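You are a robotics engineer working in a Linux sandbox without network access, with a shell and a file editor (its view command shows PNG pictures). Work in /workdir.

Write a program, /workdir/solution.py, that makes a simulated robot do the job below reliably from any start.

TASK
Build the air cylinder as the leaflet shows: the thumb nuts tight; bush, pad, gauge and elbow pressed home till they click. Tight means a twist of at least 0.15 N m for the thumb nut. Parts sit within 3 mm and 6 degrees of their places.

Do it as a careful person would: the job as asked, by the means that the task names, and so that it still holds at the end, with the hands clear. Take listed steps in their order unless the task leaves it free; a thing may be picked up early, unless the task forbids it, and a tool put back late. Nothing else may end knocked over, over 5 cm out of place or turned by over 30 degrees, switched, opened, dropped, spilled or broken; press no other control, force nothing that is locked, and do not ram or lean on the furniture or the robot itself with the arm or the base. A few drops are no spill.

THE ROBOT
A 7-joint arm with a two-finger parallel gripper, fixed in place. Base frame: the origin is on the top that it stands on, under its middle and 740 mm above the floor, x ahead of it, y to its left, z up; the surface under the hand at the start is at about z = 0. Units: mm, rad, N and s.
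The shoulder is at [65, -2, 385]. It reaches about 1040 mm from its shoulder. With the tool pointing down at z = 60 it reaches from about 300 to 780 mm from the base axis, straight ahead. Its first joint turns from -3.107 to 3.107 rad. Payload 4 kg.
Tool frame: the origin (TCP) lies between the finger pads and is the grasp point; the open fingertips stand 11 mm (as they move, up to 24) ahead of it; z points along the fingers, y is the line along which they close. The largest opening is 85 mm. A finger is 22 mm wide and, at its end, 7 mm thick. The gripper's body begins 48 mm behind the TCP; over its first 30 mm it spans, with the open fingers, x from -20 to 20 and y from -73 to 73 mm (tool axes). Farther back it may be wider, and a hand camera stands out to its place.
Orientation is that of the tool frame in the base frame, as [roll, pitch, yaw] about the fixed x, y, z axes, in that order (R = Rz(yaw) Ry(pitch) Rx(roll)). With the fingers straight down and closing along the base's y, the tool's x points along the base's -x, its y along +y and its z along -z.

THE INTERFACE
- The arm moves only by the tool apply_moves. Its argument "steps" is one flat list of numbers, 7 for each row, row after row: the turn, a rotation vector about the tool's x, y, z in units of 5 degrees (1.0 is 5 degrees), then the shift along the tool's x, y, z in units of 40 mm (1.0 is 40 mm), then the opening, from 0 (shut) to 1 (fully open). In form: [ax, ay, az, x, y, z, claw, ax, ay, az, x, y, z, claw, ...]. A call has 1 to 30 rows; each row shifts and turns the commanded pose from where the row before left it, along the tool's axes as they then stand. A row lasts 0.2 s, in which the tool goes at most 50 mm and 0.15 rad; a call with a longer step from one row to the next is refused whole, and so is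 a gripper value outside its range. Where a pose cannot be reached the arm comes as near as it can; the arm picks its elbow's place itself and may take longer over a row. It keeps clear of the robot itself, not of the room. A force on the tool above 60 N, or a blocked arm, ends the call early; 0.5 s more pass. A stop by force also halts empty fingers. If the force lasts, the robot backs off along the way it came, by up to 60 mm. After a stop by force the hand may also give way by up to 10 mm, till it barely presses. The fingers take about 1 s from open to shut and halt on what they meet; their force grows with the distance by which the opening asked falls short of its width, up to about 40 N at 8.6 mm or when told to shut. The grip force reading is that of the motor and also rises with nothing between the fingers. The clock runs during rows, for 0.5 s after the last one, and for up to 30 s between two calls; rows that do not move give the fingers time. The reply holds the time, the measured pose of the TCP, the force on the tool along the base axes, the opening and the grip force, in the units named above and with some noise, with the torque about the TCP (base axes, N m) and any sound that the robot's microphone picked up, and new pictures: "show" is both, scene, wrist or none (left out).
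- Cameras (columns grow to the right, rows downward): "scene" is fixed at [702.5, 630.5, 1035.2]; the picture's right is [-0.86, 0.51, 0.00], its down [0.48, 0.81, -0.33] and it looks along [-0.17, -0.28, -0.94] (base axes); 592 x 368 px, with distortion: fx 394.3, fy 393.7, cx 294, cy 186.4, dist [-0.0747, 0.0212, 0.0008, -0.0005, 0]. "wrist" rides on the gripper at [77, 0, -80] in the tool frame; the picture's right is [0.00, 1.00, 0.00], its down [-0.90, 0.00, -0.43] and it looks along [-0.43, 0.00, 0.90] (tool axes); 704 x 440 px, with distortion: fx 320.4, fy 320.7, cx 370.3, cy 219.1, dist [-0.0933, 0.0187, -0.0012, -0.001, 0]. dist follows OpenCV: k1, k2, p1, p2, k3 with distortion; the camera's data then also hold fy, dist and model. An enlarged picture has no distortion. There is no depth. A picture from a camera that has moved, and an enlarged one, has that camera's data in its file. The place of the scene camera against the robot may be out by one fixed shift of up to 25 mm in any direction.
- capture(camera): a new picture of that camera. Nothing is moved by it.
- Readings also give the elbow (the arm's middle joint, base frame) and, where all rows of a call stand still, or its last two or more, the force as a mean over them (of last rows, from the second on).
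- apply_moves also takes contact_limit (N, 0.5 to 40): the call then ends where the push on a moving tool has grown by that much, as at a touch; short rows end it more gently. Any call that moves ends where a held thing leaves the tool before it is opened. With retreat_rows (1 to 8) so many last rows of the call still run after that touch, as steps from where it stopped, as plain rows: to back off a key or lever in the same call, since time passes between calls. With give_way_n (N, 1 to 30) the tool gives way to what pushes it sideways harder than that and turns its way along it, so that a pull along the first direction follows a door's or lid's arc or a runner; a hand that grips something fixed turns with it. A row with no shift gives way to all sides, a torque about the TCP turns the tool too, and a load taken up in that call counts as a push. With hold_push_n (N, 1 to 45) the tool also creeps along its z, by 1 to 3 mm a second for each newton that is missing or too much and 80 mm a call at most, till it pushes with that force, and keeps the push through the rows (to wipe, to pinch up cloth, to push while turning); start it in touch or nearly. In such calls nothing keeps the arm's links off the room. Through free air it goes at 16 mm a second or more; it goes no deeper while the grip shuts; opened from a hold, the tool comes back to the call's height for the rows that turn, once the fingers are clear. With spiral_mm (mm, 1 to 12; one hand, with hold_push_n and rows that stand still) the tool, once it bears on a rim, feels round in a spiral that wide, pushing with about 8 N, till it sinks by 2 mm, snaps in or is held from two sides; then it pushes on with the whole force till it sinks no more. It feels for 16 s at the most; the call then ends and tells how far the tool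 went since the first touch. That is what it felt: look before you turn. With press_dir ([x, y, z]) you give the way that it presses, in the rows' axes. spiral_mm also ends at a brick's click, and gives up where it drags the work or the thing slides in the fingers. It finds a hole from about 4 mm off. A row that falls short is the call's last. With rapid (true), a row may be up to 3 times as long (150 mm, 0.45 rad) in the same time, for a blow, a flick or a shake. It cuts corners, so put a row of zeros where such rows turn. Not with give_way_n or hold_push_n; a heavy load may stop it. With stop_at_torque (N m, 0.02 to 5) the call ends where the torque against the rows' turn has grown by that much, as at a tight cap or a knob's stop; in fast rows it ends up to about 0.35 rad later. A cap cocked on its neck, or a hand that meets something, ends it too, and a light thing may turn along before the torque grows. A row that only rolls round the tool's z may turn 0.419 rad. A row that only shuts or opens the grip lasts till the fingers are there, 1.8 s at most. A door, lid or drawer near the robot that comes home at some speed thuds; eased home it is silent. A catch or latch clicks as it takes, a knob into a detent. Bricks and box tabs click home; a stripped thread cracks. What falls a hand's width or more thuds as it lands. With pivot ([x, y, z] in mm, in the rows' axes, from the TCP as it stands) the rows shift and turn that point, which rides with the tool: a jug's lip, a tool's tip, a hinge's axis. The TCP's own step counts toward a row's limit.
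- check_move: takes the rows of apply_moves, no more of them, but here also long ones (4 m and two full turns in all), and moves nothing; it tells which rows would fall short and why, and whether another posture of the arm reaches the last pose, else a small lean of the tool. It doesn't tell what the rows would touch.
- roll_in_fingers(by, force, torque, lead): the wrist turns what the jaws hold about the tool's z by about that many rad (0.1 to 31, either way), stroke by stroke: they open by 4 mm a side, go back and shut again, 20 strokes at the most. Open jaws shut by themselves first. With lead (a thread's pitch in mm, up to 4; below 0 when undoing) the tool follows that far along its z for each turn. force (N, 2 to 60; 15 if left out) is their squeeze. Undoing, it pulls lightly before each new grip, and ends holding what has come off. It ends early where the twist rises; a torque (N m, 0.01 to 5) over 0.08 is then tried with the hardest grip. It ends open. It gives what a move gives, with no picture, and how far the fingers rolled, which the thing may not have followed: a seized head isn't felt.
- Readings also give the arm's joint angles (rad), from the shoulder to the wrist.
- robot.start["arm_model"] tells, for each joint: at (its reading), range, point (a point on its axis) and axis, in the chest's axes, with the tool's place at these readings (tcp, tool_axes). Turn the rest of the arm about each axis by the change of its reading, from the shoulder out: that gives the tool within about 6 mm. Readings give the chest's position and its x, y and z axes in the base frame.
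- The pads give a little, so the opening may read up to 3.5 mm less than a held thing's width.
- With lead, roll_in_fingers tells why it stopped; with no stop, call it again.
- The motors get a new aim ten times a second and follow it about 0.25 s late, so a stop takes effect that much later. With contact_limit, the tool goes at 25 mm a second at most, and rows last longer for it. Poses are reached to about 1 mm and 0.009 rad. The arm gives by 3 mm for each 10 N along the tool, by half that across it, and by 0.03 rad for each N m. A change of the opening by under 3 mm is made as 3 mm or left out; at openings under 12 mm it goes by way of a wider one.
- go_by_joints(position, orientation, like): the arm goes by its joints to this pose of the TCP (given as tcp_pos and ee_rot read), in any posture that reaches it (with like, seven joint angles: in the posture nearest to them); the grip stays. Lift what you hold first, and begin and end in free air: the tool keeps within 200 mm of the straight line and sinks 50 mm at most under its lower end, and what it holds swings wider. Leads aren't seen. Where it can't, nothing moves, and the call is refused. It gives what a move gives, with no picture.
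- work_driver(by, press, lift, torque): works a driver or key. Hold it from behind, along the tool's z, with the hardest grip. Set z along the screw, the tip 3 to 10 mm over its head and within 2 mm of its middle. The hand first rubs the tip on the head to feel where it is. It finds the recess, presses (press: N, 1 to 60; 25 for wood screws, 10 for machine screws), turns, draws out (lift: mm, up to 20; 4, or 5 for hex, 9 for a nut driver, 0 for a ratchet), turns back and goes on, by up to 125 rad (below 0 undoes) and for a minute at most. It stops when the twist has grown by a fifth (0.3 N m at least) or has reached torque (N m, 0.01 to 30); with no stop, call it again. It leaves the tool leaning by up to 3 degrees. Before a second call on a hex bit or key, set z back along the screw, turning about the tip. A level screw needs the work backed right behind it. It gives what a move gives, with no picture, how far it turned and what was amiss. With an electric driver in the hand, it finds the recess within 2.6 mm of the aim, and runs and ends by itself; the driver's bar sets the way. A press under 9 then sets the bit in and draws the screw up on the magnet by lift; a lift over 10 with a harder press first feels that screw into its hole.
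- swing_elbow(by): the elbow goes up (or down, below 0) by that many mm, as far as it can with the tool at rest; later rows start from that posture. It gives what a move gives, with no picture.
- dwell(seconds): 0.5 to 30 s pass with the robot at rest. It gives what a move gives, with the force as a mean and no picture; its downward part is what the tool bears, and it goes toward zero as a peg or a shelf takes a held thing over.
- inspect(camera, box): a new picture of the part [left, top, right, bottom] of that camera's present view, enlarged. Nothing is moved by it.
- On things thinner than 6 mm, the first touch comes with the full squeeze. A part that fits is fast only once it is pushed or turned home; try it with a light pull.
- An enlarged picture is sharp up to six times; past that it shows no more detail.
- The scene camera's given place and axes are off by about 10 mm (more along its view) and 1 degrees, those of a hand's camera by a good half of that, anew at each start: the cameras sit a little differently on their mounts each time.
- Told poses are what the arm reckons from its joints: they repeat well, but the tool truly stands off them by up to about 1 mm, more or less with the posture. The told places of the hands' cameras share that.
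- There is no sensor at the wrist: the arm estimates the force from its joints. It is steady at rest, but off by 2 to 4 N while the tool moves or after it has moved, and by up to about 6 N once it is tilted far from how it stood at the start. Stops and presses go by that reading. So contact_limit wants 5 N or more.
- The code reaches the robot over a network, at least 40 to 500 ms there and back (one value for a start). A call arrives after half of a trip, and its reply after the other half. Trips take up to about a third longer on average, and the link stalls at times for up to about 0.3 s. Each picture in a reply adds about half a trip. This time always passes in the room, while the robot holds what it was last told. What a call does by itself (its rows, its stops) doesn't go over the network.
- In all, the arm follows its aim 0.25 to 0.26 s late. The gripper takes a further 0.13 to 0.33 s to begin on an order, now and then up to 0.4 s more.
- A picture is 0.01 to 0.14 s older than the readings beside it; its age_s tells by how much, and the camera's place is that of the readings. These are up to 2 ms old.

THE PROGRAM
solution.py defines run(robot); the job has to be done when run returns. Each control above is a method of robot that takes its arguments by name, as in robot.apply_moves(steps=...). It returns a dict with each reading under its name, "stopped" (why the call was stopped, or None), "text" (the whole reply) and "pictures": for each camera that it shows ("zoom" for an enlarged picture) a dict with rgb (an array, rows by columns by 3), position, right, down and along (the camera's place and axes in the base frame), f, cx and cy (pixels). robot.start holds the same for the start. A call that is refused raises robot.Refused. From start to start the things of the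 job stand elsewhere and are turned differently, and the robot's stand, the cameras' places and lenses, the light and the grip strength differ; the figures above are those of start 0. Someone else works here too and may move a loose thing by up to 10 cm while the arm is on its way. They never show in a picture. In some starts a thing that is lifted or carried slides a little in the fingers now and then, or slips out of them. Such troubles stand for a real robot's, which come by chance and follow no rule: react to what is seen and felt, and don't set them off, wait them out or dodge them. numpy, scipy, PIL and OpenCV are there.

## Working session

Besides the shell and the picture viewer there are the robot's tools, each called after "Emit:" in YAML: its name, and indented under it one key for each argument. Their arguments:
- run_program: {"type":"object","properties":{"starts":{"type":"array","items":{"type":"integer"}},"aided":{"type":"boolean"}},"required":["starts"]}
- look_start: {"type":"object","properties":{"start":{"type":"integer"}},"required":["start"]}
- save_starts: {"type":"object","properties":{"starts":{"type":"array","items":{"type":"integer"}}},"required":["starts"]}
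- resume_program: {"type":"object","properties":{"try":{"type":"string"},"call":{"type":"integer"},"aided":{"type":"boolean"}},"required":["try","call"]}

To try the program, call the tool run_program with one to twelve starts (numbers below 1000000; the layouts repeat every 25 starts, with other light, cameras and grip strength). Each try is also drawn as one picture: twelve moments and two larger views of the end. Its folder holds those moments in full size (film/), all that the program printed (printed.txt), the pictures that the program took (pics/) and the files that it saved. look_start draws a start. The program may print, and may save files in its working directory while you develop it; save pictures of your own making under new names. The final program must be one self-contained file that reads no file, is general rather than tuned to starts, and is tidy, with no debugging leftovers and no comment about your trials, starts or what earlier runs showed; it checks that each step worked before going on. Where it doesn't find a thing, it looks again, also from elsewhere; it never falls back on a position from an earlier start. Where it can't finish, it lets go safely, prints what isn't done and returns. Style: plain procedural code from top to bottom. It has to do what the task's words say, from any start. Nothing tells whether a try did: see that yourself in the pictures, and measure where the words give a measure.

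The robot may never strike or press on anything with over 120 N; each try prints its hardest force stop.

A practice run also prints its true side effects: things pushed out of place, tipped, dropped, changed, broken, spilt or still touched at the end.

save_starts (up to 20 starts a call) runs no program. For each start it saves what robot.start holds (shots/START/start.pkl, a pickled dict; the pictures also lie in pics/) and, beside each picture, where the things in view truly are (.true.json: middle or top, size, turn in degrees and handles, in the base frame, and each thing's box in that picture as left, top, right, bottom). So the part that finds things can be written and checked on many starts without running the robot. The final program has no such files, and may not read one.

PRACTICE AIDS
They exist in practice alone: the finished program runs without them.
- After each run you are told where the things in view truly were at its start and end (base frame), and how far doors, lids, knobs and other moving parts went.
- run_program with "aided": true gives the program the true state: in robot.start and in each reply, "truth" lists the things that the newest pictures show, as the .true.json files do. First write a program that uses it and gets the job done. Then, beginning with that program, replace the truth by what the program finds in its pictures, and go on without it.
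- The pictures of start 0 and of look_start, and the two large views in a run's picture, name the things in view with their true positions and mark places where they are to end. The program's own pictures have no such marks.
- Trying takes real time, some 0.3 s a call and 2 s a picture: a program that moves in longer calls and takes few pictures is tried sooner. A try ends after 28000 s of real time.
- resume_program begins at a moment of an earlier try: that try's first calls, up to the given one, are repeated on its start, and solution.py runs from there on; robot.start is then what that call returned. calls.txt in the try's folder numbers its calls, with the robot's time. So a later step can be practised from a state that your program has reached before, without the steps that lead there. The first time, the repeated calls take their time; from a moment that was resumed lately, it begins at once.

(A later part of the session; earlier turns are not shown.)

```bash
cd /workdir && cat src/p2_arm.py
```

```text
# ---------------------------------------------------------------- the arm

SHOULDER = np.array([60.0, 0, 385])
UPPER_ARM, FOREARM, WRIST_TO_TCP = 420.8, 314.3, 309.5
WIDEST = 85.0
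DOWN = spin(X, PI)


def call(control, **arguments):
    """Uses one of the robot's controls and keeps the readings."""
    reply = getattr(S['robot'], control)(**arguments)
    if 'tcp_pos' in reply:
        take_readings(reply)
    S['heard'] += reply['text'].partition('heard:')[2]
    return reply


def take_readings(reply):
    roll, pitch, yaw = reply['ee_rot']
    S['tool'] = frame(reply['tcp_pos'], Z * yaw) @ spin(Y, pitch) @ spin(X, roll)
    S['width'], S['force'] = reply['grip_width'], np.array(reply['wrist_force'], float)
    S['joints'] = np.array(reply['joint angles'], float)


def postures(poses):
    """For each tool pose, with the elbow upright: how awkward it is (infinite if out of reach), and the wrist's roll."""
    poses = np.asarray(poses).reshape(-1, 4, 4)
    w = (poses[:, :3, 3] - WRIST_TO_TCP * poses[:, :3, 2] - SHOULDER).T
    span, out = np.linalg.norm(w, axis=0), np.hypot(w[0], w[1])
    bend = np.arccos(((span ** 2 - UPPER_ARM ** 2 - FOREARM ** 2) / (2 * UPPER_ARM * FOREARM)).clip(-1, 1))
    lean = np.arctan2(out, w[2]) - np.arctan2(FOREARM * np.sin(bend), UPPER_ARM + FOREARM * np.cos(bend))
    M = turns(np.outer(-lean - bend, Y)) @ turns(np.outer(-heading(w), Z)) @ poses[:, :3, :3]
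    swivel, pitch, roll = abs(heading(M[:, :2, 2].T)), np.arccos(M[:, 2, 2].clip(-1, 1)), np.arctan2(M[:, 2, 1], M[:, 2, 0])
    fine = ((262 < span) & (span < 722) & (out > 170) & (abs(heading(w)) < 2.9) & (lean > 0.1)
            & (0.25 < pitch) & (pitch < 1.95) & (swivel < 2.7) & (abs(roll) < 2.9))
    return np.where(fine, 1.5 * (swivel - 1.6).clip(0), np.inf), roll


def links(joints):
    """The tool's pose, and a point on and the direction of each joint's axis."""
    model, T, points, axes = S['arm'], frame(SHOULDER * Z), [], []
    for point, axis, change in zip(np.array(model['point']), unit(np.array(model['axis'])), joints - model['at']):
        points.append(apply(T, point))
        axes.append(T[:3, :3] @ axis)
        R = spin(axis, change)
        T = T @ placed(R, point - R[:3, :3] @ point)
    tool = frame(model['tcp'])
    tool[:3, :3] = np.transpose(model['tool_axes'])
    return T @ tool, np.array(points), np.array(axes)


def arm_follows(way):
    """Whether the arm, going the way with the least joint motion, keeps within its joints' ranges and its elbow clear."""
    joints, now, (low, high) = S['joints'], S['joints'], np.transpose(S['arm']['range'])
    for goal in way:
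        for _ in range(2):
            T, points, axes = links(joints)
            J = np.c_[np.cross(axes, T[:3, 3] - points), axes].T
            step = J.T @ np.linalg.solve(J @ J.T + 1e-6 * np.eye(6), np.r_[(goal - T)[:3, 3], turn_of(goal @ inv(T))])
            joints = joints + step
        if (joints < low + 0.05).any() or (joints > high - 0.05).any() or abs(step).max() > 0.05:
            return False
        if abs(joints[2]) > max(1.3, abs(now[2]) + 0.1) or joints[5] * np.sign(now[5]) < min(0.2, abs(now[5]) - 0.05):
            return False
        if min(((S['room'] - p) ** 2).sum(1).min() for p in (points[3], (points[3] + points[5]) / 2)) < 85 ** 2:
            return False
    return True


def fingertip(width):
    """How far the fingertips stand ahead of the TCP at this opening."""
    return np.sqrt(57.5 ** 2 - (width / 2 - 5.7) ** 2) - 33.1


def hand_boxes(width):
    """The hand as (low, high) corners in the tool frame; the first two boxes are the pads."""
    tip, h = fingertip(width), width / 2
    fingers = [(11, h, h + 6.8, tip - 37.5, tip), (8, h + 6, h + 13, tip - 42, tip - 6),
               (13.5, h, h + 22, tip - 50, tip - 40), (13.5, np.clip(7, h - 9, h), h + 32, tip - 64, tip - 44),
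               (20, 7, h + 32 + 0.22 * (WIDEST - width), -64, tip - 58)]
    boxes = [box for x, y0, y1, z0, z1 in fingers
             for box in ([(-x, y0, z0), (x, y1, z1)], [(-x, -y1, z0), (x, -y0, z1)])]
    body = 62 + 0.14 * width
    return np.array(boxes + [[(-20, -body, -103), (20, body, -48)], [(-38, -38, -145), (38, 38, -90)],
                             [(-56, -14, -126), (-30, 14, -86)], [(35, -15, -125), (96, 15, -78)],
                             [(25, -50, -172), (77, 50, -140)], [(-46, -46, -360), (46, 46, -140)]], float)


def gap(T, boxes, points):
    """The least distance, up to 40, from boxes that ride on the pose T to the points."""
    P = apply(inv(T), points)
    P = P[((P > boxes[:, 0].min(0) - 40) & (P < boxes[:, 1].max(0) + 40)).all(1)].astype(np.float32)
    least = 40.0
    for low, high in boxes.astype(np.float32) if len(P) else ():
        d = np.maximum(low - P, P - high)
        least = min(least, (np.linalg.norm(d.clip(0), axis=1) + d.max(1).clip(None, 0)).min())
    return least


def clearance(T, boxes, points):
    """The same, with the table taken into account."""
    lowest = T[2, 3] + (boxes * T[2, :3]).min(1).sum(1).min()
    return min(lowest - S['table'], gap(T, boxes, points))


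def between(A, B, count):
    """Poses along the straight way from A (left out) to B."""
    turn = turn_of(inv(A) @ B)
    return [placed(A @ frame(turn=turn * t), A[:3, 3] + t * (B[:3, 3] - A[:3, 3]))
            for t in np.arange(1, count + 1) / count]


def follow(poses, opening=None, stride=40, rest=0, **options):
    """Takes the tool through the poses; returns why it stopped early, or None."""
    S['opening'] = S['opening'] if opening is None else float(np.clip(opening, 0, WIDEST))
    way = [S['tool']]
    for goal in poses:
        step = inv(way[-1]) @ goal
        way += between(way[-1], goal, int(max(np.linalg.norm(step[:3, 3]) / stride, np.linalg.norm(turn_of(step)) / 0.13)) + 1)
    way += way[-1:] * rest
    rows = [[*np.degrees(turn_of(step)) / 5, *step[:3, 3] / 40, S['opening'] / WIDEST]
            for step in (inv(A) @ B for A, B in zip(way, way[1:]))]
    for i in range(0, len(rows), 30):
        stopped = call('apply_moves', steps=[float(x) for row in rows[i:i + 30] for x in row], **options)['stopped']
        emptied = 'left the tool' in (stopped or '')
        if S['held'] and (S['width'] < S['held']['width'] - 4 or emptied):
            lose_load()
        if emptied:
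            done = i + np.argmin([np.linalg.norm((T - S['tool']) * (200, 200, 200, 1)) for T in way[i:i + 31]])
            return follow(way[done + 1:], None, stride + 0.1, **options)
        if stopped:
            return stopped
    return None


def lose_load():
    """Notes that the held part has fallen, and opens the fingers."""
    thing, S['held'] = S['held'], None
    T = S['tool'] @ thing['grip']
    thing['pose'] = placed(T, T[:3, 3] * (1, 1, 0))
    call('dwell', seconds=3)
    raise RuntimeError(f"the {thing['kind']} slipped out of the fingers")


def polar(T, roll):
    """A pose as bearing, radius and height about the first joint, lean (two numbers) and twist."""
    at = T[:3, 3] - SHOULDER * X
    R = spin(Z, -heading(at)) @ T
    lean = swing(-Z, R[:3, 2])
    twist = heading((inv(lean) @ R)[:3, 0])
    return np.array([heading(at), np.hypot(at[0], at[1]), at[2], *turn_of(lean)[:2], roll + wrap(twist - roll)])


def from_polar(c):
    return frame(SHOULDER * X, Z * c[0]) @ frame((c[1], 0, c[2]), (c[3], c[4], 0)) @ spin(Z, c[5]) @ DOWN


def lifted(c, top):
    """A polar pose raised to a height, and leant outward as far as the arm's reach then needs."""
    over = np.r_[c[:2], max(c[2], top), c[3:]]
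    while top > c[2] and over[4] > -1.2 and np.linalg.norm(apply(from_polar(over), -WRIST_TO_TCP * Z) - SHOULDER) > 712:
        over[4] -= 0.05
    return over


def way_out(T, length, boxes, points):
    """The roomiest straight way of a length from a cramped pose, that pose included."""
    directions = [Z, -T[:3, 2], *[unit(Z + slope * out) for slope in (0.4, 1.2) for out in circle(8)]]
    ways = [between(T, frame(length * d) @ T, length // 10) for d in directions] if length else [[]]
    rooms = [np.array([clearance(U, boxes, points) for U in way]) for way in ways]
    least = min(2, clearance(T, boxes, points) - 0.5)
    merits = [room.clip(None, 20).sum() if (room > least).all() else -np.inf for room in rooms]
    return [T] + (ways[np.argmax(merits)] if max(merits) > -np.inf else [])


def route(first, last, boxes, points, onward):
    """The lowest free way (up, across and down) that joins two ways, such that the arm can go on through further poses."""
    start, goal = first[-1], last[0]
    a, b = polar(start, S['joints'][6]), polar(goal, S['joints'][6])
    twists = [b[5] + k * 2 * PI for k in (0, -1, 1) if abs(b[5] + k * 2 * PI) < 4.2]
    ends = [(T, min(0.6 * room, room - 0.5)) for T in (start, goal) for room in [clearance(T, boxes, points)]]

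    def free(T):
        away = [room + 0.25 * np.linalg.norm((T - end)[:2, 3]) + 30 * np.linalg.norm((T - end)[:3, :3]) for end, room in ends]
        return clearance(T, boxes, points) > min(18, *away)

    low, high = sorted((a[2], b[2]))
    tops = [low, *[top for top in (low + 60, low + 120, low + 180) if top < high - 20], *high + np.array([0, 30, 60, 100, 150, 220, 300])]
    for twist, top in itertools.product(twists, tops):
        b[5] = twist
        corners = [a, lifted(a, top), lifted(b, top), b]
        way = []
        for c, d in zip(corners, corners[1:]):
            length = np.abs(d - c) * [max(c[1], d[1]), 1, 1, 300, 300, 200]
            count = int(np.linalg.norm(length) / 22) + (length.max() > 1e-6)
            way += [from_polar(c + (d - c) * (i + 1) / count) for i in range(count)]
        whole = first[1:] + way + last[1:]
        if all(map(free, way[len(way) // 2:] + way[:len(way) // 2])) and arm_follows(whole + onward):
            return whole
    return None


def thin_out(way, stride):
    """Drops poses that lie so close to their neighbours that one row can cover them."""
    kept = [S['tool']]
    for T, after in zip(way, way[1:]):
        step, on = inv(kept[-1]) @ after, after[:3, 3] - T[:3, 3]
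        if (np.linalg.norm(step[:3, 3]) > stride or np.linalg.norm(turn_of(step)) > 0.129
                or angle_between(T[:3, 3] - kept[-1][:3, 3], on) > 0.5):
            kept.append(T)
    return kept[1:] + way[-1:]


def load_boxes():
    """The hand as it is now, with what it holds."""
    boxes = hand_boxes(S['width'])
    if S['held']:
        P = apply(S['held']['grip'], cloud(S['held']['kind']))
        boxes = np.vstack([boxes, [[P.min(0), P.max(0)]]])
    return boxes


def travel(goal, opening=None, rest=1, then=None):
    """Takes the tool to the goal clear of everything known; returns whether it got there."""
    if S['swung']:
        S['swung'] = False
        call('swing_elbow', by=200)
    boxes = load_boxes() if opening is None else np.vstack([load_boxes(), hand_boxes(opening)[:10]])
    points = obstacles(goal[:3, 3])
    onward = [] if then is None else between(goal, then, 1 + int(np.linalg.norm((then - goal)[:3, 3]) / 20))
    for lead in (0, 60, 140) if clearance(S['tool'], boxes, points) < 25 or then is not None else (0,):
        way = route(way_out(S['tool'], lead, boxes, points), way_out(goal, lead, boxes, points)[::-1], boxes, points, onward)
        if way is not None:
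            break
    else:
        note('    no route')
        return False
    stride = 30 if S['held'] else 46
    if follow(thin_out(way, stride), opening, stride + 1, rest):
        raise RuntimeError('the arm met something on its way')
    S['swung'] = abs(np.sin(S['joints'][2])) > 0.6
    return np.linalg.norm((S['tool'] - goal)[:3, 3]) < 8


def reach(goal, opening=None, rest=1, then=None):
    """Travels to the goal, if need be by way of an upright posture."""
    if travel(goal, opening, rest, then):
        return True
    straighten_arm()
    return travel(goal, opening, rest, then)


def elbow_is_up():
    return S['joints'][1] > 0 and abs(S['joints'][2]) < 1.3


def set_upright(T):
    """Goes by the joints to a pose with the fingers straight down and the elbow upright; returns whether it could."""
    bearing, twist = polar(T, 0)[[0, 5]]
    try:
        reply = call('go_by_joints', position=T[:3, 3].tolist(), orientation=[PI, 0, float(heading(T[:3, 0]))],
                     like=[float(bearing), 0.45, 0, 1.35, 0, 1.33, float(twist)])
    except S['robot'].Refused:
        return False
    if reply['stopped']:
        raise LookupError('the arm is blocked')
    return elbow_is_up()


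def unfold_arm():
    """Raises the hand from where it starts. An arm that is wound up is unwound while its upper arm stands erect."""
    follow([placed(S['tool'], [*S['tool'][:2, 3], max(370, S['tool'][2, 3])])])
    if elbow_is_up():
        return
    bearing, *_, twist = polar(S['tool'], 0)
    for radius in (380, 320):
        call('swing_elbow', by=300)
        follow([from_polar([bearing, radius, 400, 0, 0, twist])], rest=1)
    for radius, twist in itertools.product((340, 380), (0, twist / 2, twist)):
        if elbow_is_up() or set_upright(from_polar([bearing, radius, 400, 0, 0, twist])):
            return


def straighten_arm():
    """Goes to a high, open place in front of the fixture and sets the elbow upright there."""
    bearing = heading(apply(S['fixture'], (0, -100, 0)) - SHOULDER)
    for twist in (0, np.sign(S['joints'][6]), S['joints'][6]):
        T = from_polar([bearing, 470, 380, 0, 0, twist])
        if travel(T) or twist == S['joints'][6] and clearance(S['tool'], load_boxes(), obstacles(T[:3, 3])) > 39:
            if not set_upright(T):
                call('swing_elbow', by=200)
            return


def cloud(kind):
    """Points on the surface of a thing, in its own frame."""
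    if ('cloud', kind) not in S:
        S['cloud', kind] = skin(SHAPES[kind], 5 if kind == 'fixture' else 3.5)[0]
    return S['cloud', kind]


def obstacles(near, leave_out=None):
    """Points on everything that the hand has to keep clear of, set closest round one place."""
    P = np.vstack([S['room'], S['clutter'], *[apply(t['pose'], cloud(t['kind'])) for t in S['things']
                                              if t is not leave_out and t is not S['held']]])
    size = np.where(np.linalg.norm(P[:, :2] - near[:2], axis=1) < 75, 2, 11)
    return P[np.unique(P // size[:, None] @ [1e8, 1e4, 1] + size / 20, return_index=True)[1]]
```

```bash
cd /workdir && cat src/p3_see.py
```

```text
# ---------------------------------------------------------------- pictures

# Mean and spread of log(red / green), log(blue / green) and log(brightness), all taken against the table's green.
COLOURS = dict(
    table=[(0, 0, -0.05), (0.04, 0.04, 0.28)], board=[(0.25, 0.14, -0.13), (0.04, 0.04, 0.2)],
    steel=[(0.2, 0.05, 0.3), (0.06, 0.06, 0.35)], white=[(0.18, 0.12, 0.72), (0.05, 0.05, 0.18)],
    black=[(0.18, 0.03, -0.75), (0.08, 0.09, 0.42)], blue=[(-0.17, 0.6, 0), (0.12, 0.15, 0.42)],
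    orange=[(0.73, -0.54, 0.42), (0.12, 0.2, 0.35)], red=[(1.02, 0, 0.2), (0.24, 0.08, 0.4)],
    brass=[(0.32, -0.34, 0), (0.13, 0.18, 0.6)], glass=[(0.08, 0.12, -0.05), (0.06, 0.045, 0.2)],
    wire=[(0.18, 0.06, 0.14), (0.05, 0.06, 0.3)])
NAMES = list(COLOURS)
UNSEEN = 64 ** 3
SIGHT = np.array([0, -0.2, 0.98])


def camera_pose(shot):
    u, _, v = np.linalg.svd(np.c_[shot['right'], shot['down'], shot['along']])
    T = np.eye(4)
    T[:3, :3], T[:3, 3] = u @ v, shot['position']
    return T


def camera(view):
    return view['tool'] @ S['mount']


def project(view, P):
    return P[..., :2] / P[..., 2:] * view['f'] + view['centre']


def picture(point, size):
    """An enlarged picture, about size mm high, round a point."""
    lens, P = S['lens'], apply(inv(S['tool'] @ S['mount']), point)
    x = P[:2] / P[2]
    u, v = x * (1 + lens['dist'][0] * (x @ x) + lens['dist'][1] * (x @ x) ** 2) * lens['f'] + (lens['cx'], lens['cy'])
    rows, columns = lens['rgb'].shape[:2]
    high = np.clip(size * lens['f'] / P[2], rows / 6, rows)
    wide = high * columns / rows
    left, top = np.clip(u - wide / 2, 0, columns - wide), np.clip(v - high / 2, 0, rows - high)
    shot = call('inspect', camera='wrist', box=[int(n) for n in (left, top, left + wide, top + high)])['pictures']['zoom']
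    return dict(tool=camera_pose(shot) @ inv(S['told mount']), rgb=shot['rgb'], f=shot['f'],
                centre=np.array([shot['cx'], shot['cy']]), scale=shot['f'] / P[2], width=S['width'])


def look_from(point, wish, distance, roll=None):
    """Puts the camera about that far from the point, as near to the wished direction and wrist roll as it can."""
    roll = 0.7 * S['joints'][6] if roll is None else roll
    sight = S['mount'][:3, :3] @ unit(SIGHT)
    ways = [unit(wish)] + [np.sin(a) * out + np.cos(a) * Z for a in (0.12, 0.3, 0.5, 0.7, 0.9) for out in circle(12)]
    choices = sorted(itertools.product(ways, (1, 1.25, 1.6)), key=lambda c: angle_between(c[0], wish) + c[1])
    boxes, points, tries = load_boxes(), obstacles(point), 0
    for way, farther in choices:
        eye = point + way * distance * farther
        ray = placed(swing(Z, -way), eye)
        if gap(ray, np.array([[(-5, -5, 0), (5, 5, distance * farther - 70)]]), points) < 3:
            continue
        poses = [swing(-Z, -way) @ spin(Z, yaw) @ DOWN @ swing(sight, Z) for yaw in np.arange(16) * PI / 8]
        poses = [placed(R, eye - R[:3, :3] @ S['mount'][:3, 3]) for R in poses]
        poses = [(T, r) for T, strain, r in zip(poses, *postures(poses)) if strain < 0.1 and abs(r) < 2.8]
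        for T, _ in sorted(poses, key=lambda c: abs(c[1] - roll) + angle_between(c[0][:3, 2], -Z)):
            if clearance(T, boxes, points) > 25:
                tries += 1
                if tries == 7 and 'fixture' in S:
                    straighten_arm()
                if tries > 20 or travel(T, rest=2):
                    return tries <= 20
    return False


def learn_colours(views):
    """Tabulates, for every pixel colour, how much likelier each paint is than the table or a board."""
    rgb = np.vstack([v['rgb'][::3, ::3].reshape(-1, 3) for v in views]) + 8.0
    hue = np.log(rgb[:, [0, 2]] / rgb[:, 1:2])
    green = (hue.sum(1) < -0.19) & (hue[:, 0] < 0.04) & (hue[:, 1] > -0.45) & (rgb[:, 1] > 50)
    if green.mean() < 0.03:
        return False
    levels = np.arange(64) * 4 + 9.5
    c = np.log(np.stack(np.meshgrid(levels, levels, levels, indexing='ij'), -1).reshape(-1, 3)
               / np.median(rgb[green], 0)).astype(np.float32)
    c = np.c_[c[:, 0] - c[:, 1], c[:, 2] - c[:, 1], c.max(1)]
    likely = {name: np.exp(-0.5 * (((c - mean) / spread_) ** 2).sum(1)) / np.prod(spread_)
              for name, (mean, spread_) in COLOURS.items()}
    ground = (likely['table'] + likely['board']) / 2 + 4
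    odds = np.array([np.log((likely[name] + 0.15 * ground) / ground).clip(None, 2.5) for name in NAMES])
    S['odds'] = np.c_[odds, np.zeros(len(NAMES))].astype(np.float16)
    return True


def hand_shape(view):
    return moved([block('black', *box) for box in hand_boxes(view['width'])[:10]], view['tool'])


def coarse(view):
    """A picture as searches use it: colour codes with the fingers blanked, and blurred edge directions."""
    if 'coarse' not in view:
        shrink = min(1.0, 2.0 / view['scale'])
        rgb = cv2.resize(view['rgb'], None, fx=shrink, fy=shrink, interpolation=cv2.INTER_AREA)
        small = dict(f=view['f'] * shrink, centre=(view['centre'] + 0.5) * shrink - 0.5)
        smooth = cv2.GaussianBlur(rgb.astype(np.float32), (0, 0), 0.7)
        code = (smooth / 4).astype(np.int32) @ np.array([4096, 64, 1], np.int32)
        dx, dy = (cv2.Sobel(np.log(smooth + 25), -1, *d) / 8 for d in ((1, 0), (0, 1)))
        edges = np.stack([(dx * dx - dy * dy).sum(2), 2 * (dx * dy).sum(2)], -1)
        edges /= np.linalg.norm(edges, axis=2, keepdims=True) + 0.002
        blank = np.zeros(code.shape, np.uint8)
        for box in hand_boxes(view['width'])[:8]:
            P = apply(inv(S['mount']), list(itertools.product(*(box + [[-2], [2]]).T)))
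            P[:, 2] = P[:, 2].clip(5)
            cv2.fillConvexPoly(blank, cv2.convexHull(project(small, P).astype(np.int32)), 1)
        blank[[0, -1]], blank[:, [0, -1]] = 1, 1
        code[blank > 0], edges[blank > 0] = UNSEEN, 0
        view['coarse'] = dict(small, code=code, edges=cv2.GaussianBlur(edges, (0, 0), 1.3).astype(np.float16))
    return view['coarse']


def pixels(small, P):
    """Rows and columns of points in the camera's frame; what falls outside lands on the blank border."""
    rows, columns = small['code'].shape
    depth = small['f'] / P[..., 2].clip(1)
    return ((P[..., 1] * depth + small['centre'][1] + 0.5).clip(0, rows - 1).astype(np.int32),
            (P[..., 0] * depth + small['centre'][0] + 0.5).clip(0, columns - 1).astype(np.int32))


# ---------------------------------------------------------------- matching shapes to pictures

def sphere(count):
    z, a = 1 - (2 * np.arange(count) + 1) / count, np.arange(count) * 2.39996
    return np.c_[np.sqrt(1 - z * z) * np.cos(a), np.sqrt(1 - z * z) * np.sin(a), z]


ASPECTS = sphere(240)


def aspect(kind, number):
    """Samples of what a thing shows from one side: surface point, paint, edge point and direction, point beside it."""
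    if ('skin', kind) not in S:
        S['skin', kind] = skin(SHAPES[kind], 4 if kind == 'fixture' else 2)
    if ('aspect', kind, number) not in S:
        shape, eye, count = SHAPES[kind], 600 * ASPECTS[number], 160 if kind == 'fixture' else 56
        points, normals, owner = S['skin', kind]
        share = (normals @ ASPECTS[number]).clip(0)
        share[share > 0] *= ~hidden(shape, (points + 0.2 * normals)[share > 0], eye)
        picks = np.searchsorted(np.cumsum(share) / share.sum(), (np.arange(count) + 0.5) / count)
        edge, along = outline(shape, eye, 2)
        k = np.linspace(0, len(edge) - 1, count).astype(int)
        paints = [NAMES.index(shape[i]['colour']) for i in owner[picks]]
        flat = swing(Z, ASPECTS[number])[:3, :3]
        round_about = points[picks, None] + np.vstack([r * circle(7) for r in (5, 9, 14)]) @ flat.T
        apart = cKDTree(points @ flat[:, :2]).query(round_about @ flat[:, :2])[0]
        beside = round_about[np.arange(count), abs(apart - 4.5).argmin(1)]
        beside[apart.max(1) < 3] = beside[apart.max(1).argmax()]
        S['aspect', kind, number] = np.c_[points[picks], paints, edge[k], along[k], beside].astype(np.float32)
    return S['aspect', kind, number]


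def match(kind, poses, views):
    """How well the pictures agree with the thing at each of many poses: by colour, and by edges."""
    colour, edge, weight = np.zeros((3, len(poses)))
    for view in views:
        small, C = coarse(view), (inv(camera(view)) @ poses).astype(np.float32)
        k = np.flatnonzero(small['code'][pixels(small, C[:, :3, :3] @ middle(kind) + C[:, :3, 3])] != UNSEEN)
        if not len(k):
            continue
        R, t = C[k, :3, :3], C[k, None, :3, 3]
        numbers, which = np.unique((-(t @ R)[:, 0] @ ASPECTS.T).argmax(1), return_inverse=True)
        samples = np.array([aspect(kind, n) for n in numbers])[which]
        R = R.transpose(0, 2, 1)
        code, beside = (small['code'][pixels(small, samples[..., i:i + 3] @ R + t)] for i in (0, 10))
        paint, P, D = samples[..., 3].astype(int), samples[..., 4:7] @ R + t, samples[..., 7:10] @ R
        du, dv = (D[..., i] * P[..., 2] - P[..., i] * D[..., 2] for i in (0, 1))
        e = small['edges'][pixels(small, P)].astype(np.float32)
        colour[k] += (S['odds'][paint, code].astype(np.float32) - 0.7 * S['odds'][paint, beside].astype(np.float32).clip(0)).mean(1)
        edge[k] += ((e[..., 0] * (dv * dv - du * du) - e[..., 1] * 2 * du * dv) / (du * du + dv * dv + 1e-6)).mean(1)
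        weight[k] += (code != UNSEEN).mean(1)
    return colour / (weight + 0.4), edge / (weight + 0.4)


def merit(kind, poses, views):
    colour, edge = match(kind, poses, views)
    return 0.25 * colour + edge


def height(kind):
    return max(s['outer'][-1, 0] for s in SHAPES[kind])


def middle(kind):
    return Z * min(25, height(kind) / 2)


def climb(kind, poses, views, shift, turn, rounds=8, brood=24):
    """Improves each pose by ever smaller random changes; returns the poses, best first, and their merits."""
    for size in np.geomspace(1, 0.12, rounds):
        young = np.repeat(poses, brood, 0)
        change = S['dice'].normal(size=(len(young), 6)) * size * np.r_[shift, turn]
        change[::brood] = 0
        centre = young[:, :3, :3] @ middle(kind) + young[:, :3, 3]
        young[:, :3, :3] = turns(change[:, 3:]) @ young[:, :3, :3]
        young[:, :3, 3] = centre + change[:, :3] - young[:, :3, :3] @ middle(kind)
        merits = merit(kind, young, views).reshape(-1, brood)
        poses = young[np.arange(len(poses)) * brood + merits.argmax(1)]
    order = np.argsort(-merits.max(1))
    return poses[order], merits.max(1)[order]


def measure(view, shape, T, span, screens=()):
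    """Finds the shape's edges in a picture within span mm of where the pose T puts them.

    Gives points of the shape, the planes through the camera on which they were seen, and weights."""
    C = inv(camera(view)) @ T
    step = max(1.0, 3 / view['scale'])
    P, D = outline(shape, inv(C)[:3, 3], step, moved([*hand_shape(view), *screens], inv(T)))
    seen = apply(C, P)
    uv = project(view, seen)
    k = (uv > 4).all(1) & (uv < np.array(view['rgb'].shape[1::-1]) - 5).all(1) & (seen[:, 2] > 20)
    if k.sum() < 8:
        return None
    P, uv = P[k], uv[k]
    along = unit(project(view, apply(C, P + 0.1 * D[k])) - uv)
    across = along[:, ::-1] * [1, -1]
    span = max(1.5, span * view['f'] / seen[k, 2].mean())
    t = np.arange(-int(span) - 3, int(span) + 4.0)
    smooth = cv2.GaussianBlur(view['rgb'].astype(np.float32), (0, 0), 0.8)
    spots = uv[:, None] + t[:, None] * across[:, None]
    line = sum(cv2.remap(smooth, (spots + s * along[:, None]).astype(np.float32), None, cv2.INTER_LINEAR,
                         borderMode=cv2.BORDER_REPLICATE) for s in (-1.5, 0, 1.5)) / 3
    slope = np.linalg.norm(line[:, 2:] - line[:, :-2], axis=2) / 2
    a, b, c, t = slope[:, :-2], slope[:, 1:-1], slope[:, 2:], t[2:-2]
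    appeal = np.where((b >= a) & (b > c), np.sqrt(b), 0) * np.exp(-0.7 * (t / span) ** 2)
    best = np.arange(len(uv)), appeal.argmax(1)
    a, b, c = a[best], b[best], c[best]
    uv = uv + (t[best[1]] + np.clip(0.5 * (a - c) / (a - 2 * b + c - 1e-6), -0.5, 0.5))[:, None] * across
    planes = unit(np.cross(np.c_[uv - view['centre'], np.full(len(uv), view['f'])], np.c_[along, np.zeros(len(uv))]))
    return dict(view=view, points=P, planes=planes, weights=(appeal[best] > 0) * b * b / (b * b + 12),
                trust=step / 5 / max(0.12, 0.35 / view['scale']) ** 2)


def solve(found, T, prior, pivot, slack, tolerance, with_mount=False):
    """The pose that best explains measured edges, held to the prior pose by a slack in shift and turn."""
    stiffness = 1 / np.r_[slack, [10, 10, 20, 0.03, 0.03, 0.03] if with_mount else [1e-6] * 6] ** 2
    for _ in range(4):
        centre = apply(T, pivot)
        H = np.diag(stiffness)
        g = stiffness * np.r_[centre - apply(prior, pivot), turn_of(T @ inv(prior)), np.zeros(6)]
        for m in found:
            eye, P = camera(m['view']), apply(T, m['points'])
            seen, N = apply(inv(eye), P), m['planes'] @ eye[:3, :3].T
            m['miss'] = (m['planes'] * seen).sum(1)
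            J = np.c_[N, np.cross(P - centre, N), -m['planes'], np.cross(m['planes'], seen)]
            w = m['weights'] * m['trust'] / (1 + (m['miss'] / tolerance) ** 2) ** 2
            H, g = H + J.T @ (J * w[:, None]), g + J.T @ (w * m['miss'])
        x = -np.linalg.solve(H, g)
        T = frame(centre + x[:3], x[3:6]) @ frame(-centre) @ T
        if with_mount:
            S['mount'] = S['mount'] @ frame(x[6:9], x[9:])
    return T


def fit(views, shape, T, slack, pivot=(0, 0, 0), spans=(2.5, 1.5, 0.8, 0.5), screens=(), prior=None):
    """Refines a pose on the edges; also tells what share of the outline lies on one."""
    prior = T if prior is None else prior
    for span in spans:
        found = [m for m in (measure(view, shape, T, span, screens) for view in views) if m]
        if not found:
            return T, 0.0
        T = solve(found, T, prior, pivot, slack, max(0.4, 0.7 * span))
    return T, np.concatenate([m['weights'] * (abs(m['miss']) < max(0.45, 0.9 / m['view']['scale'])) for m in found]).mean()
```

```bash
cd /workdir && cat src/p4_find.py
```

```text
# ---------------------------------------------------------------- finding the fixture

def ground_points(view, rows, columns, level):
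    """Where pixels of a coarse picture lie, if they show something at that height."""
    small, eye = coarse(view), camera(view)
    rays = np.c_[np.c_[columns, rows] - small['centre'], np.full(len(rows), small['f'])] @ eye[:3, :3].T
    return eye[:3, 3] + rays * ((level - eye[2, 3]) / rays[:, 2].clip(None, -1))[:, None]


def spot_fixture(view):
    """Searches one picture for the fixture; returns its pose and how well the edges agree."""
    steel = S['odds'][NAMES.index('steel')][coarse(view)['code']].astype(np.float32)
    spots = ground_points(view, *np.nonzero(cv2.blur(steel, (25, 25)) > -0.2), 30)
    spots = np.unique(np.round(spots[:, :2] / 9), axis=0) * 9
    if len(spots) < 4:
        return np.eye(4), 0.0
    best = []
    for yaw in np.arange(20) * PI / 20:
        poses = np.tile(spin(Z, yaw), (len(spots), 1, 1))
        poses[:, :2, 3] = spots
        best += list(poses[np.argsort(-merit('fixture', poses, [view]))[:2]])
    poses, _ = climb('fixture', np.array(best), [view], (5, 5, 5), (0, 0, 0.08), rounds=10)
    return max((fit([view], SHAPES['fixture'], T, (9, 9, 15, 0.01, 0.01, 0.1)) for T in poses[:3]), key=lambda f: f[1])


def find_fixture(scene):
    """Looks round the middle of the scene camera's view till the fixture is seen."""
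    centre = scene['position'] - scene['along'] * scene['position'][2] / scene['along'][2]
    eye = centre + 500 * unit(Z - scene['along'])
    for offset in [np.zeros(3), *230 * circle(6)]:
        point = centre + offset
        if look_from(point, eye - point, np.linalg.norm(eye - point)):
            view = picture(point, 460)
            if learn_colours([view]):
                T, agreement = spot_fixture(view)
                note('fixture', T[:3, 3], agreement)
                if agreement > 0.5:
                    return T
    raise RuntimeError('the fixture was not found')


def calibrate(T):
    """Measures the fixture from all round, which also gives the camera's true place on the hand."""
    found, shape = [], SHAPES['fixture']
    for roll, way in zip((-2, -2, 0, 0, 2, 2)[::1 if S['joints'][6] < 0 else -1], circle(6)[[0, 3, 1, 4, 2, 5]]):
        point = apply(T, (0, 0, 40))
        if not look_from(point, Z + 0.4 * way, 330, roll):
            continue
        view = picture(point, 230)
        start = np.array([T] * 6)
        guess = climb('fixture', start, [view], (3, 3, 5) if len(found) > 2 else (7, 7, 9), (0, 0, 0.02), 12)[0][0]
        own, agreement = fit([view], shape, guess, (9, 9, 15, 0.01, 0.01, 0.05))
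        note('view', own[:3, 3], agreement)
        if agreement > 0.4:
            found.append(measure(view, shape, own, 0.6))
            for tolerance in (30, 10, 3, 1, 0.5) if len(found) > 2 else ():
                T = solve(found, T, upright(T), (0, 0, 0), (30, 30, 30, 1e-3, 1e-3, 0.1), tolerance, with_mount=True)
            T = T if len(found) > 2 else upright(own)
    if len(found) < 4:
        raise RuntimeError('the fixture could not be measured')
    return upright(T), [m['view'] for m in found]


def upright(T):
    return frame(T[:3, 3], Z * heading(T[:3, 0]))


def facing_leaflet(T, scene):
    """Of the fixture's two ways round, the one that has the white leaflet behind it in the scene picture."""
    face = np.array([(x, 245 + 0.4 * z, z) for x in range(-180, 181, 20) for z in range(10, 200, 20)])
    lens = dict(f=scene['f'], centre=(scene['cx'], scene['cy']))

    def whiteness(U):
        uv = project(lens, apply(inv(camera_pose(scene)) @ U, face)).astype(np.float32)
        return cv2.remap(scene['rgb'], uv[None], None, cv2.INTER_NEAREST).min(2).mean()

    note('white', whiteness(T), whiteness(T @ spin(Z, PI)))
    return max(T, T @ spin(Z, PI), key=whiteness)


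def facing_ports(T, views):
    """Of the fixture's two ways round, the one with the narrower port on the left."""
    ports = [s for s in SHAPES['fixture'] if s['colour'] == 'black']

    def agreement(U):
        return fit(views, ports, U, [1e-3] * 6, spans=(0.6,), screens=moved(SHAPES['fixture'], U))[1]

    note('ports', agreement(T), agreement(T @ spin(Z, PI)))
    return T @ spin(Z, PI) if agreement(T @ spin(Z, PI)) > agreement(T) + 0.15 else T


def furnish(T):
    """Notes the fixture's pose, and with it the leaflet and the wall behind it."""
    wall = [(x, 400, z) for x in range(-900, 900, 30) for z in range(0, 900, 30)]
    S['fixture'], S['room'] = T, np.vstack([skin(STAND, 12)[0], apply(T, np.vstack([skin(LEAFLET, 14)[0], wall]))])


# ---------------------------------------------------------------- finding the parts

def survey(skew=0.0):
    """Pictures of the whole work area, each patch of it from two sides."""
    T, views = S['fixture'], []
    patches = [(x, y) for y, xs in ((-190, (-390, -130, 130, 390)), (110, (390, 130, -130, -390))) for x in xs]
    for (x, y), side in itertools.product(patches, (0, 1)):
        point = apply(T, (x, y, 0))
        wish = T[:3, :3] @ (Z + 0.4 * spin(Z, skew + (-0.5, -2.6)[side])[:3, 0])
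        if np.linalg.norm(point) > 140 and look_from(point, wish, 470):
            views.append(picture(point, 340))
    return views


def paint_odds(points, views):
    """For each paint, its mean odds at the points over the pictures; and how many pictures show each point."""
    total, count = np.zeros((len(NAMES), len(points)), np.float32), np.zeros(len(points))
    for view in views:
        code = coarse(view)['code'][pixels(coarse(view), apply(inv(camera(view)), points))]
        k = np.flatnonzero(code != UNSEEN)
        total[:, k] += S['odds'][:, code[k]]
        count[k] += 1
    return total / count.clip(1), count


def floor_plan(centre, radius):
    """A 4 mm grid over the work area, as far as it lies within a radius of a centre."""
    xs, ys = np.arange(-540, 540, 4.0), np.arange(-380, 340, 4.0)
    x, y, _ = apply(inv(S['fixture']), centre)
    plan = np.stack(np.meshgrid(xs[abs(xs - x) < radius], ys[abs(ys - y) < radius], 0, indexing='ij'), -1)[:, :, 0]
    return apply(S['fixture'], plan)


def spots(views, centre, radius):
    """Places where something stands out from the table and the boards, and by how much each paint does there."""
    plan, found = floor_plan(centre, radius), []
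    for level in (6, 16, 26):
        points = plan.reshape(-1, 3) + level * Z
        odds, count = paint_odds(points, views)
        odds = (odds * count / (count + 0.4)).reshape(-1, *plan.shape[:2]).astype(np.float32)
        odds = np.array([cv2.blur(o, (2, 2)) - cv2.blur(o.clip(0), (25, 25)) for o in odds]).reshape(len(NAMES), -1)
        k = odds[2:].max(0) > 0.1
        for s in moved([*LEAFLET, *SHAPES['fixture'][1:4]], S['fixture']):
            k &= ~inside(s, apply(inv(s['pose']), points), -4)
        found.append(np.c_[points[k], odds.T[k]])
    return np.vstack(found)


def rest_poses(kind, count):
    """Random ways in which the thing may stand or lie, on the table or on a board."""
    dice = S['dice']
    yaw, tilt, roll = dice.uniform(0, (2 * PI, PI, 2 * PI), (count, 3)).T
    usual = dice.random(count) < 0.75
    tilt[usual], roll[usual] = np.radians(dice.choice(RESTS[kind], usual.sum())), dice.choice([0, PI], usual.sum())
    poses = np.tile(np.eye(4), (count, 1, 1))
    poses[:, :3, :3] = turns(np.outer(yaw, Z)) @ turns(np.outer(tilt, Y)) @ turns(np.outer(roll, Z))
    poses[:, 2, 3] = dice.choice([0, 0, 9], count) - (poses[:, 2, :3] @ cloud(kind)[::3].T).min(1)
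    return poses


def guesses(kind, views, places, effort):
    """The best of many random poses that put a painted piece of the part where that paint was seen."""
    points, _, owner = skin(SHAPES[kind][:3 if kind == 'piston' else None], 3)
    paints = np.array([NAMES.index(s['colour']) for s in SHAPES[kind]])[owner]
    best, count = [], effort * (1200 if kind == 'piston' else 400)
    for paint in np.unique(paints):
        odds, surface = places[:, 3 + paint], points[paints == paint]
        free = odds > 0.1
        for _ in range((30 // len(np.unique(paints)) + 5) * min(effort, 2)):
            if not free.any():
                break
            peak = places[np.flatnonzero(free)[odds[free].argmax()], :3]
            near = free & (np.linalg.norm(places[:, :2] - peak[:2], axis=1) < 25)
            free &= ~near
            poses = rest_poses(kind, count)
            anchors = S['dice'].choice(places[near, :3], count, p=odds[near] ** 2 / (odds[near] ** 2).sum())
            pieces = S['dice'].choice(surface, (count, 8)) @ poses[:, :3, :3].transpose(0, 2, 1)
            level = abs(pieces[..., 2] + poses[:, 2, 3:] - anchors[:, 2:]).argmin(1)
            poses[:, :2, 3] = (anchors - pieces[np.arange(count), level])[:, :2]
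            best += list(poses[np.argsort(-merit(kind, poses, facing(views, peak)[:3]))[:6 * effort]])
    return np.array(best).reshape(-1, 4, 4)


def search(kind, views, places, effort=1):
    """Likely poses of a part among the places, best first, each with a score."""
    poses, found = guesses(kind, views, places, effort), []
    if not len(poses):
        return []
    poses, _ = climb(kind, poses[np.argsort(-merit(kind, poses, views))[:100]], views, (4, 4, 2), [0.25] * 3, 5, 16)
    for T, value in zip(*climb(kind, poses[:30], views, (2, 2, 2), [0.25] * 3, 10, 20)):
        twin = any(overlap(kind, T, kind, U) and abs((inv(T) @ U)[:3, :3].diagonal() - 1)[2 * (kind != 'elbow'):].max() < 0.1 for _, U in found)
        if value > 0.3 and -4 < apply(T, cloud(kind))[:, 2].min() < 14 and not twin and len(found) < 12:
            found.append(rate(kind, T, views))
    return sorted(found, key=lambda f: -f[0])


def other_ways(kind, T, views):
    """The likeliest ways in which a part that was seen at about the pose T may rest there, each with a score."""
    body, found = cloud(kind), []
    centre, floor = apply(T, body.mean(0)), apply(T, body)[:, 2].min()
    rolls = dict(elbow=np.arange(12) * PI / 6, cap=[0, PI / 4]).get(kind, [0])
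    for tilt in np.radians(sorted(set(RESTS[kind]))):
        poses = [spin(Z, yaw) @ spin(Y, tilt) @ spin(Z, roll) for yaw in np.arange(24) * PI / 12 for roll in rolls]
        poses = np.array([placed(R, (centre - apply(R, body.mean(0))) * (1, 1, 0) + (floor - lowest(kind, R)) * Z) for R in poses])
        poses, _ = climb(kind, poses[np.argsort(-merit(kind, poses, views))[:48]], views, (2, 2, 2), (0.04, 0.04, 0.12), 6, 16)
        found += [rate(kind, U, views) for U in poses[:2]]
    return found


def rate(kind, T, views):
    """Refines a part's pose and scores it; a part that is really there scores over 1."""
    views = facing(views, apply(T, middle(kind)))
    T, agreement = fit(views, SHAPES[kind], T, (2, 2, 2, 0.1, 0.1, 0.1), middle(kind))
    return merit(kind, T[None], views)[0] + agreement * (1 if len(views) > 1 else 0.4), T


def facing(views, point):
    """The pictures that show a point."""
    return [v for v in views if coarse(v)['code'][pixels(coarse(v), apply(inv(camera(v)), point))] != UNSEEN]


def overlap(kind, T, other, U):
    """Whether two things would take up the same room."""
    if np.linalg.norm(apply(T, middle(kind)) - apply(U, middle(other))) > 130:
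        return False
    return any(np.any([inside(dict(s, bore=None), apply(inv(B @ s['pose']) @ A, cloud(a)), -0.5)
                       for s in SHAPES[b]], 0).mean() > 0.2 for a, A, b, B in ((kind, T, other, U), (other, U, kind, T)))


def take_stock(views):
    """Finds all the parts that are still loose, and maps what else stands on the table."""
    places = spots(views, S['fixture'][:3, 3], 999)
    S['things'] = [t for t in S['things'] if t['fitted']]
    wanted, offers = list(ORDER), []
    for thing in S['things'][1:]:
        wanted.remove(thing['kind'])
    for kind in dict.fromkeys(wanted):
        found = search(kind, views, places)
        if sum(score > 1.3 for score, _ in found) < wanted.count(kind):
            found += search(kind, views, places, 3)
        offers += [(score, kind, T) for score, T in found if not any(
            other == kind and overlap(kind, T, kind, U) for other, U in S['mistaken'])]
    for score, kind, T in sorted(offers, key=lambda offer: -offer[0]):
        if score > 0.8 and kind in wanted and not any(overlap(kind, T, t['kind'], t['pose']) for t in S['things']):
            S['things'].append(dict(kind=kind, pose=T, fitted=False))
            wanted.remove(kind)
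            note('stock', kind, score, apply(T, middle(kind)), np.degrees(angle_between(T[:3, 2], Z)))
    map_clutter(views)


def ground_classes(view):
    """Each pixel as table (0), board (1), something else (2), something pale (3) or of no account (4)."""
    small = coarse(view)
    table, board, steel = (S['odds'][NAMES.index(name)][small['code']] for name in ('table', 'board', 'steel'))
    grey = (small['code'] // 64 % 64).astype(np.uint8)
    bright = grey > 1.25 * cv2.medianBlur(grey, 31) + 1
    classes = np.select([small['code'] == UNSEEN, (steel > -0.5) | bright, table > -0.7, board > -0.9], [4, 3, 0, 1], 2)
    classes = classes.astype(np.uint8)
    known = [s for t in S['things'] for s in moved(SHAPES[t['kind']], t['pose'])] + STAND
    for s in known:
        if len(s['outer']) > 1:
            P = apply(inv(camera(view)) @ s['pose'], skin([dict(s, pose=np.eye(4))], 1 + np.ptp(bounds(s)) / 12)[0])
            if P[:, 2].min() > 30:
                hull = cv2.convexHull(project(small, P).astype(np.int32))
                cv2.polylines(cv2.fillConvexPoly(classes, hull, 4), [hull], True, 4, 9)
    return classes


def map_clutter(views):
    """Notes points on the boards and on whatever no picture sees past, and the places where the table is bare."""
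    plan, classes = floor_plan(S['fixture'][:3, 3], 999), [ground_classes(view) for view in views]

    def votes(points):
        seen = [c[pixels(coarse(v), apply(inv(camera(v)), points))] for v, c in zip(views, classes)]
        return [(np.array(seen) == number).sum(0) for number in range(4)]

    def tidy(mask, operation, size):
        return cv2.morphologyEx(mask.astype(np.uint8), operation, np.ones((size, size))) > 0

    table, *others = votes(plan + 9 * Z)
    bare = tidy(table >= sum(others), cv2.MORPH_CLOSE, 3) & tidy(table > 0, cv2.MORPH_CLOSE, 15)
    heights = np.uint16(9) * tidy(tidy(sum(others) > 4 * table, cv2.MORPH_OPEN, 5), cv2.MORPH_CLOSE, 7)
    standing, levels = np.ones(heights.shape, bool), [*range(14, 50, 4), *range(50, 290, 8)]
    for level in levels:
        table, board, other, pale = votes(plan + level * Z)
        standing &= other + pale >= np.maximum(2 * (table + board) + (2 if level <= 50 else 0), 5 * table)
        if level == 50:
            by_wall = apply(inv(S['fixture']), plan)[..., 1] > 150
            standing = tidy(tidy(standing & by_wall & (pale > other), cv2.MORPH_OPEN, 3), cv2.MORPH_CLOSE, 31)
        heights[standing] = level
    sunk = cv2.erode(heights, np.ones((3, 3)))
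    S['clutter'] = np.vstack([plan[(heights == z) | (heights > z) & (sunk < z)] + z * Z for z in [9, *levels]])
    S['bare'] = plan[tidy(bare, cv2.MORPH_ERODE, 21)]
```

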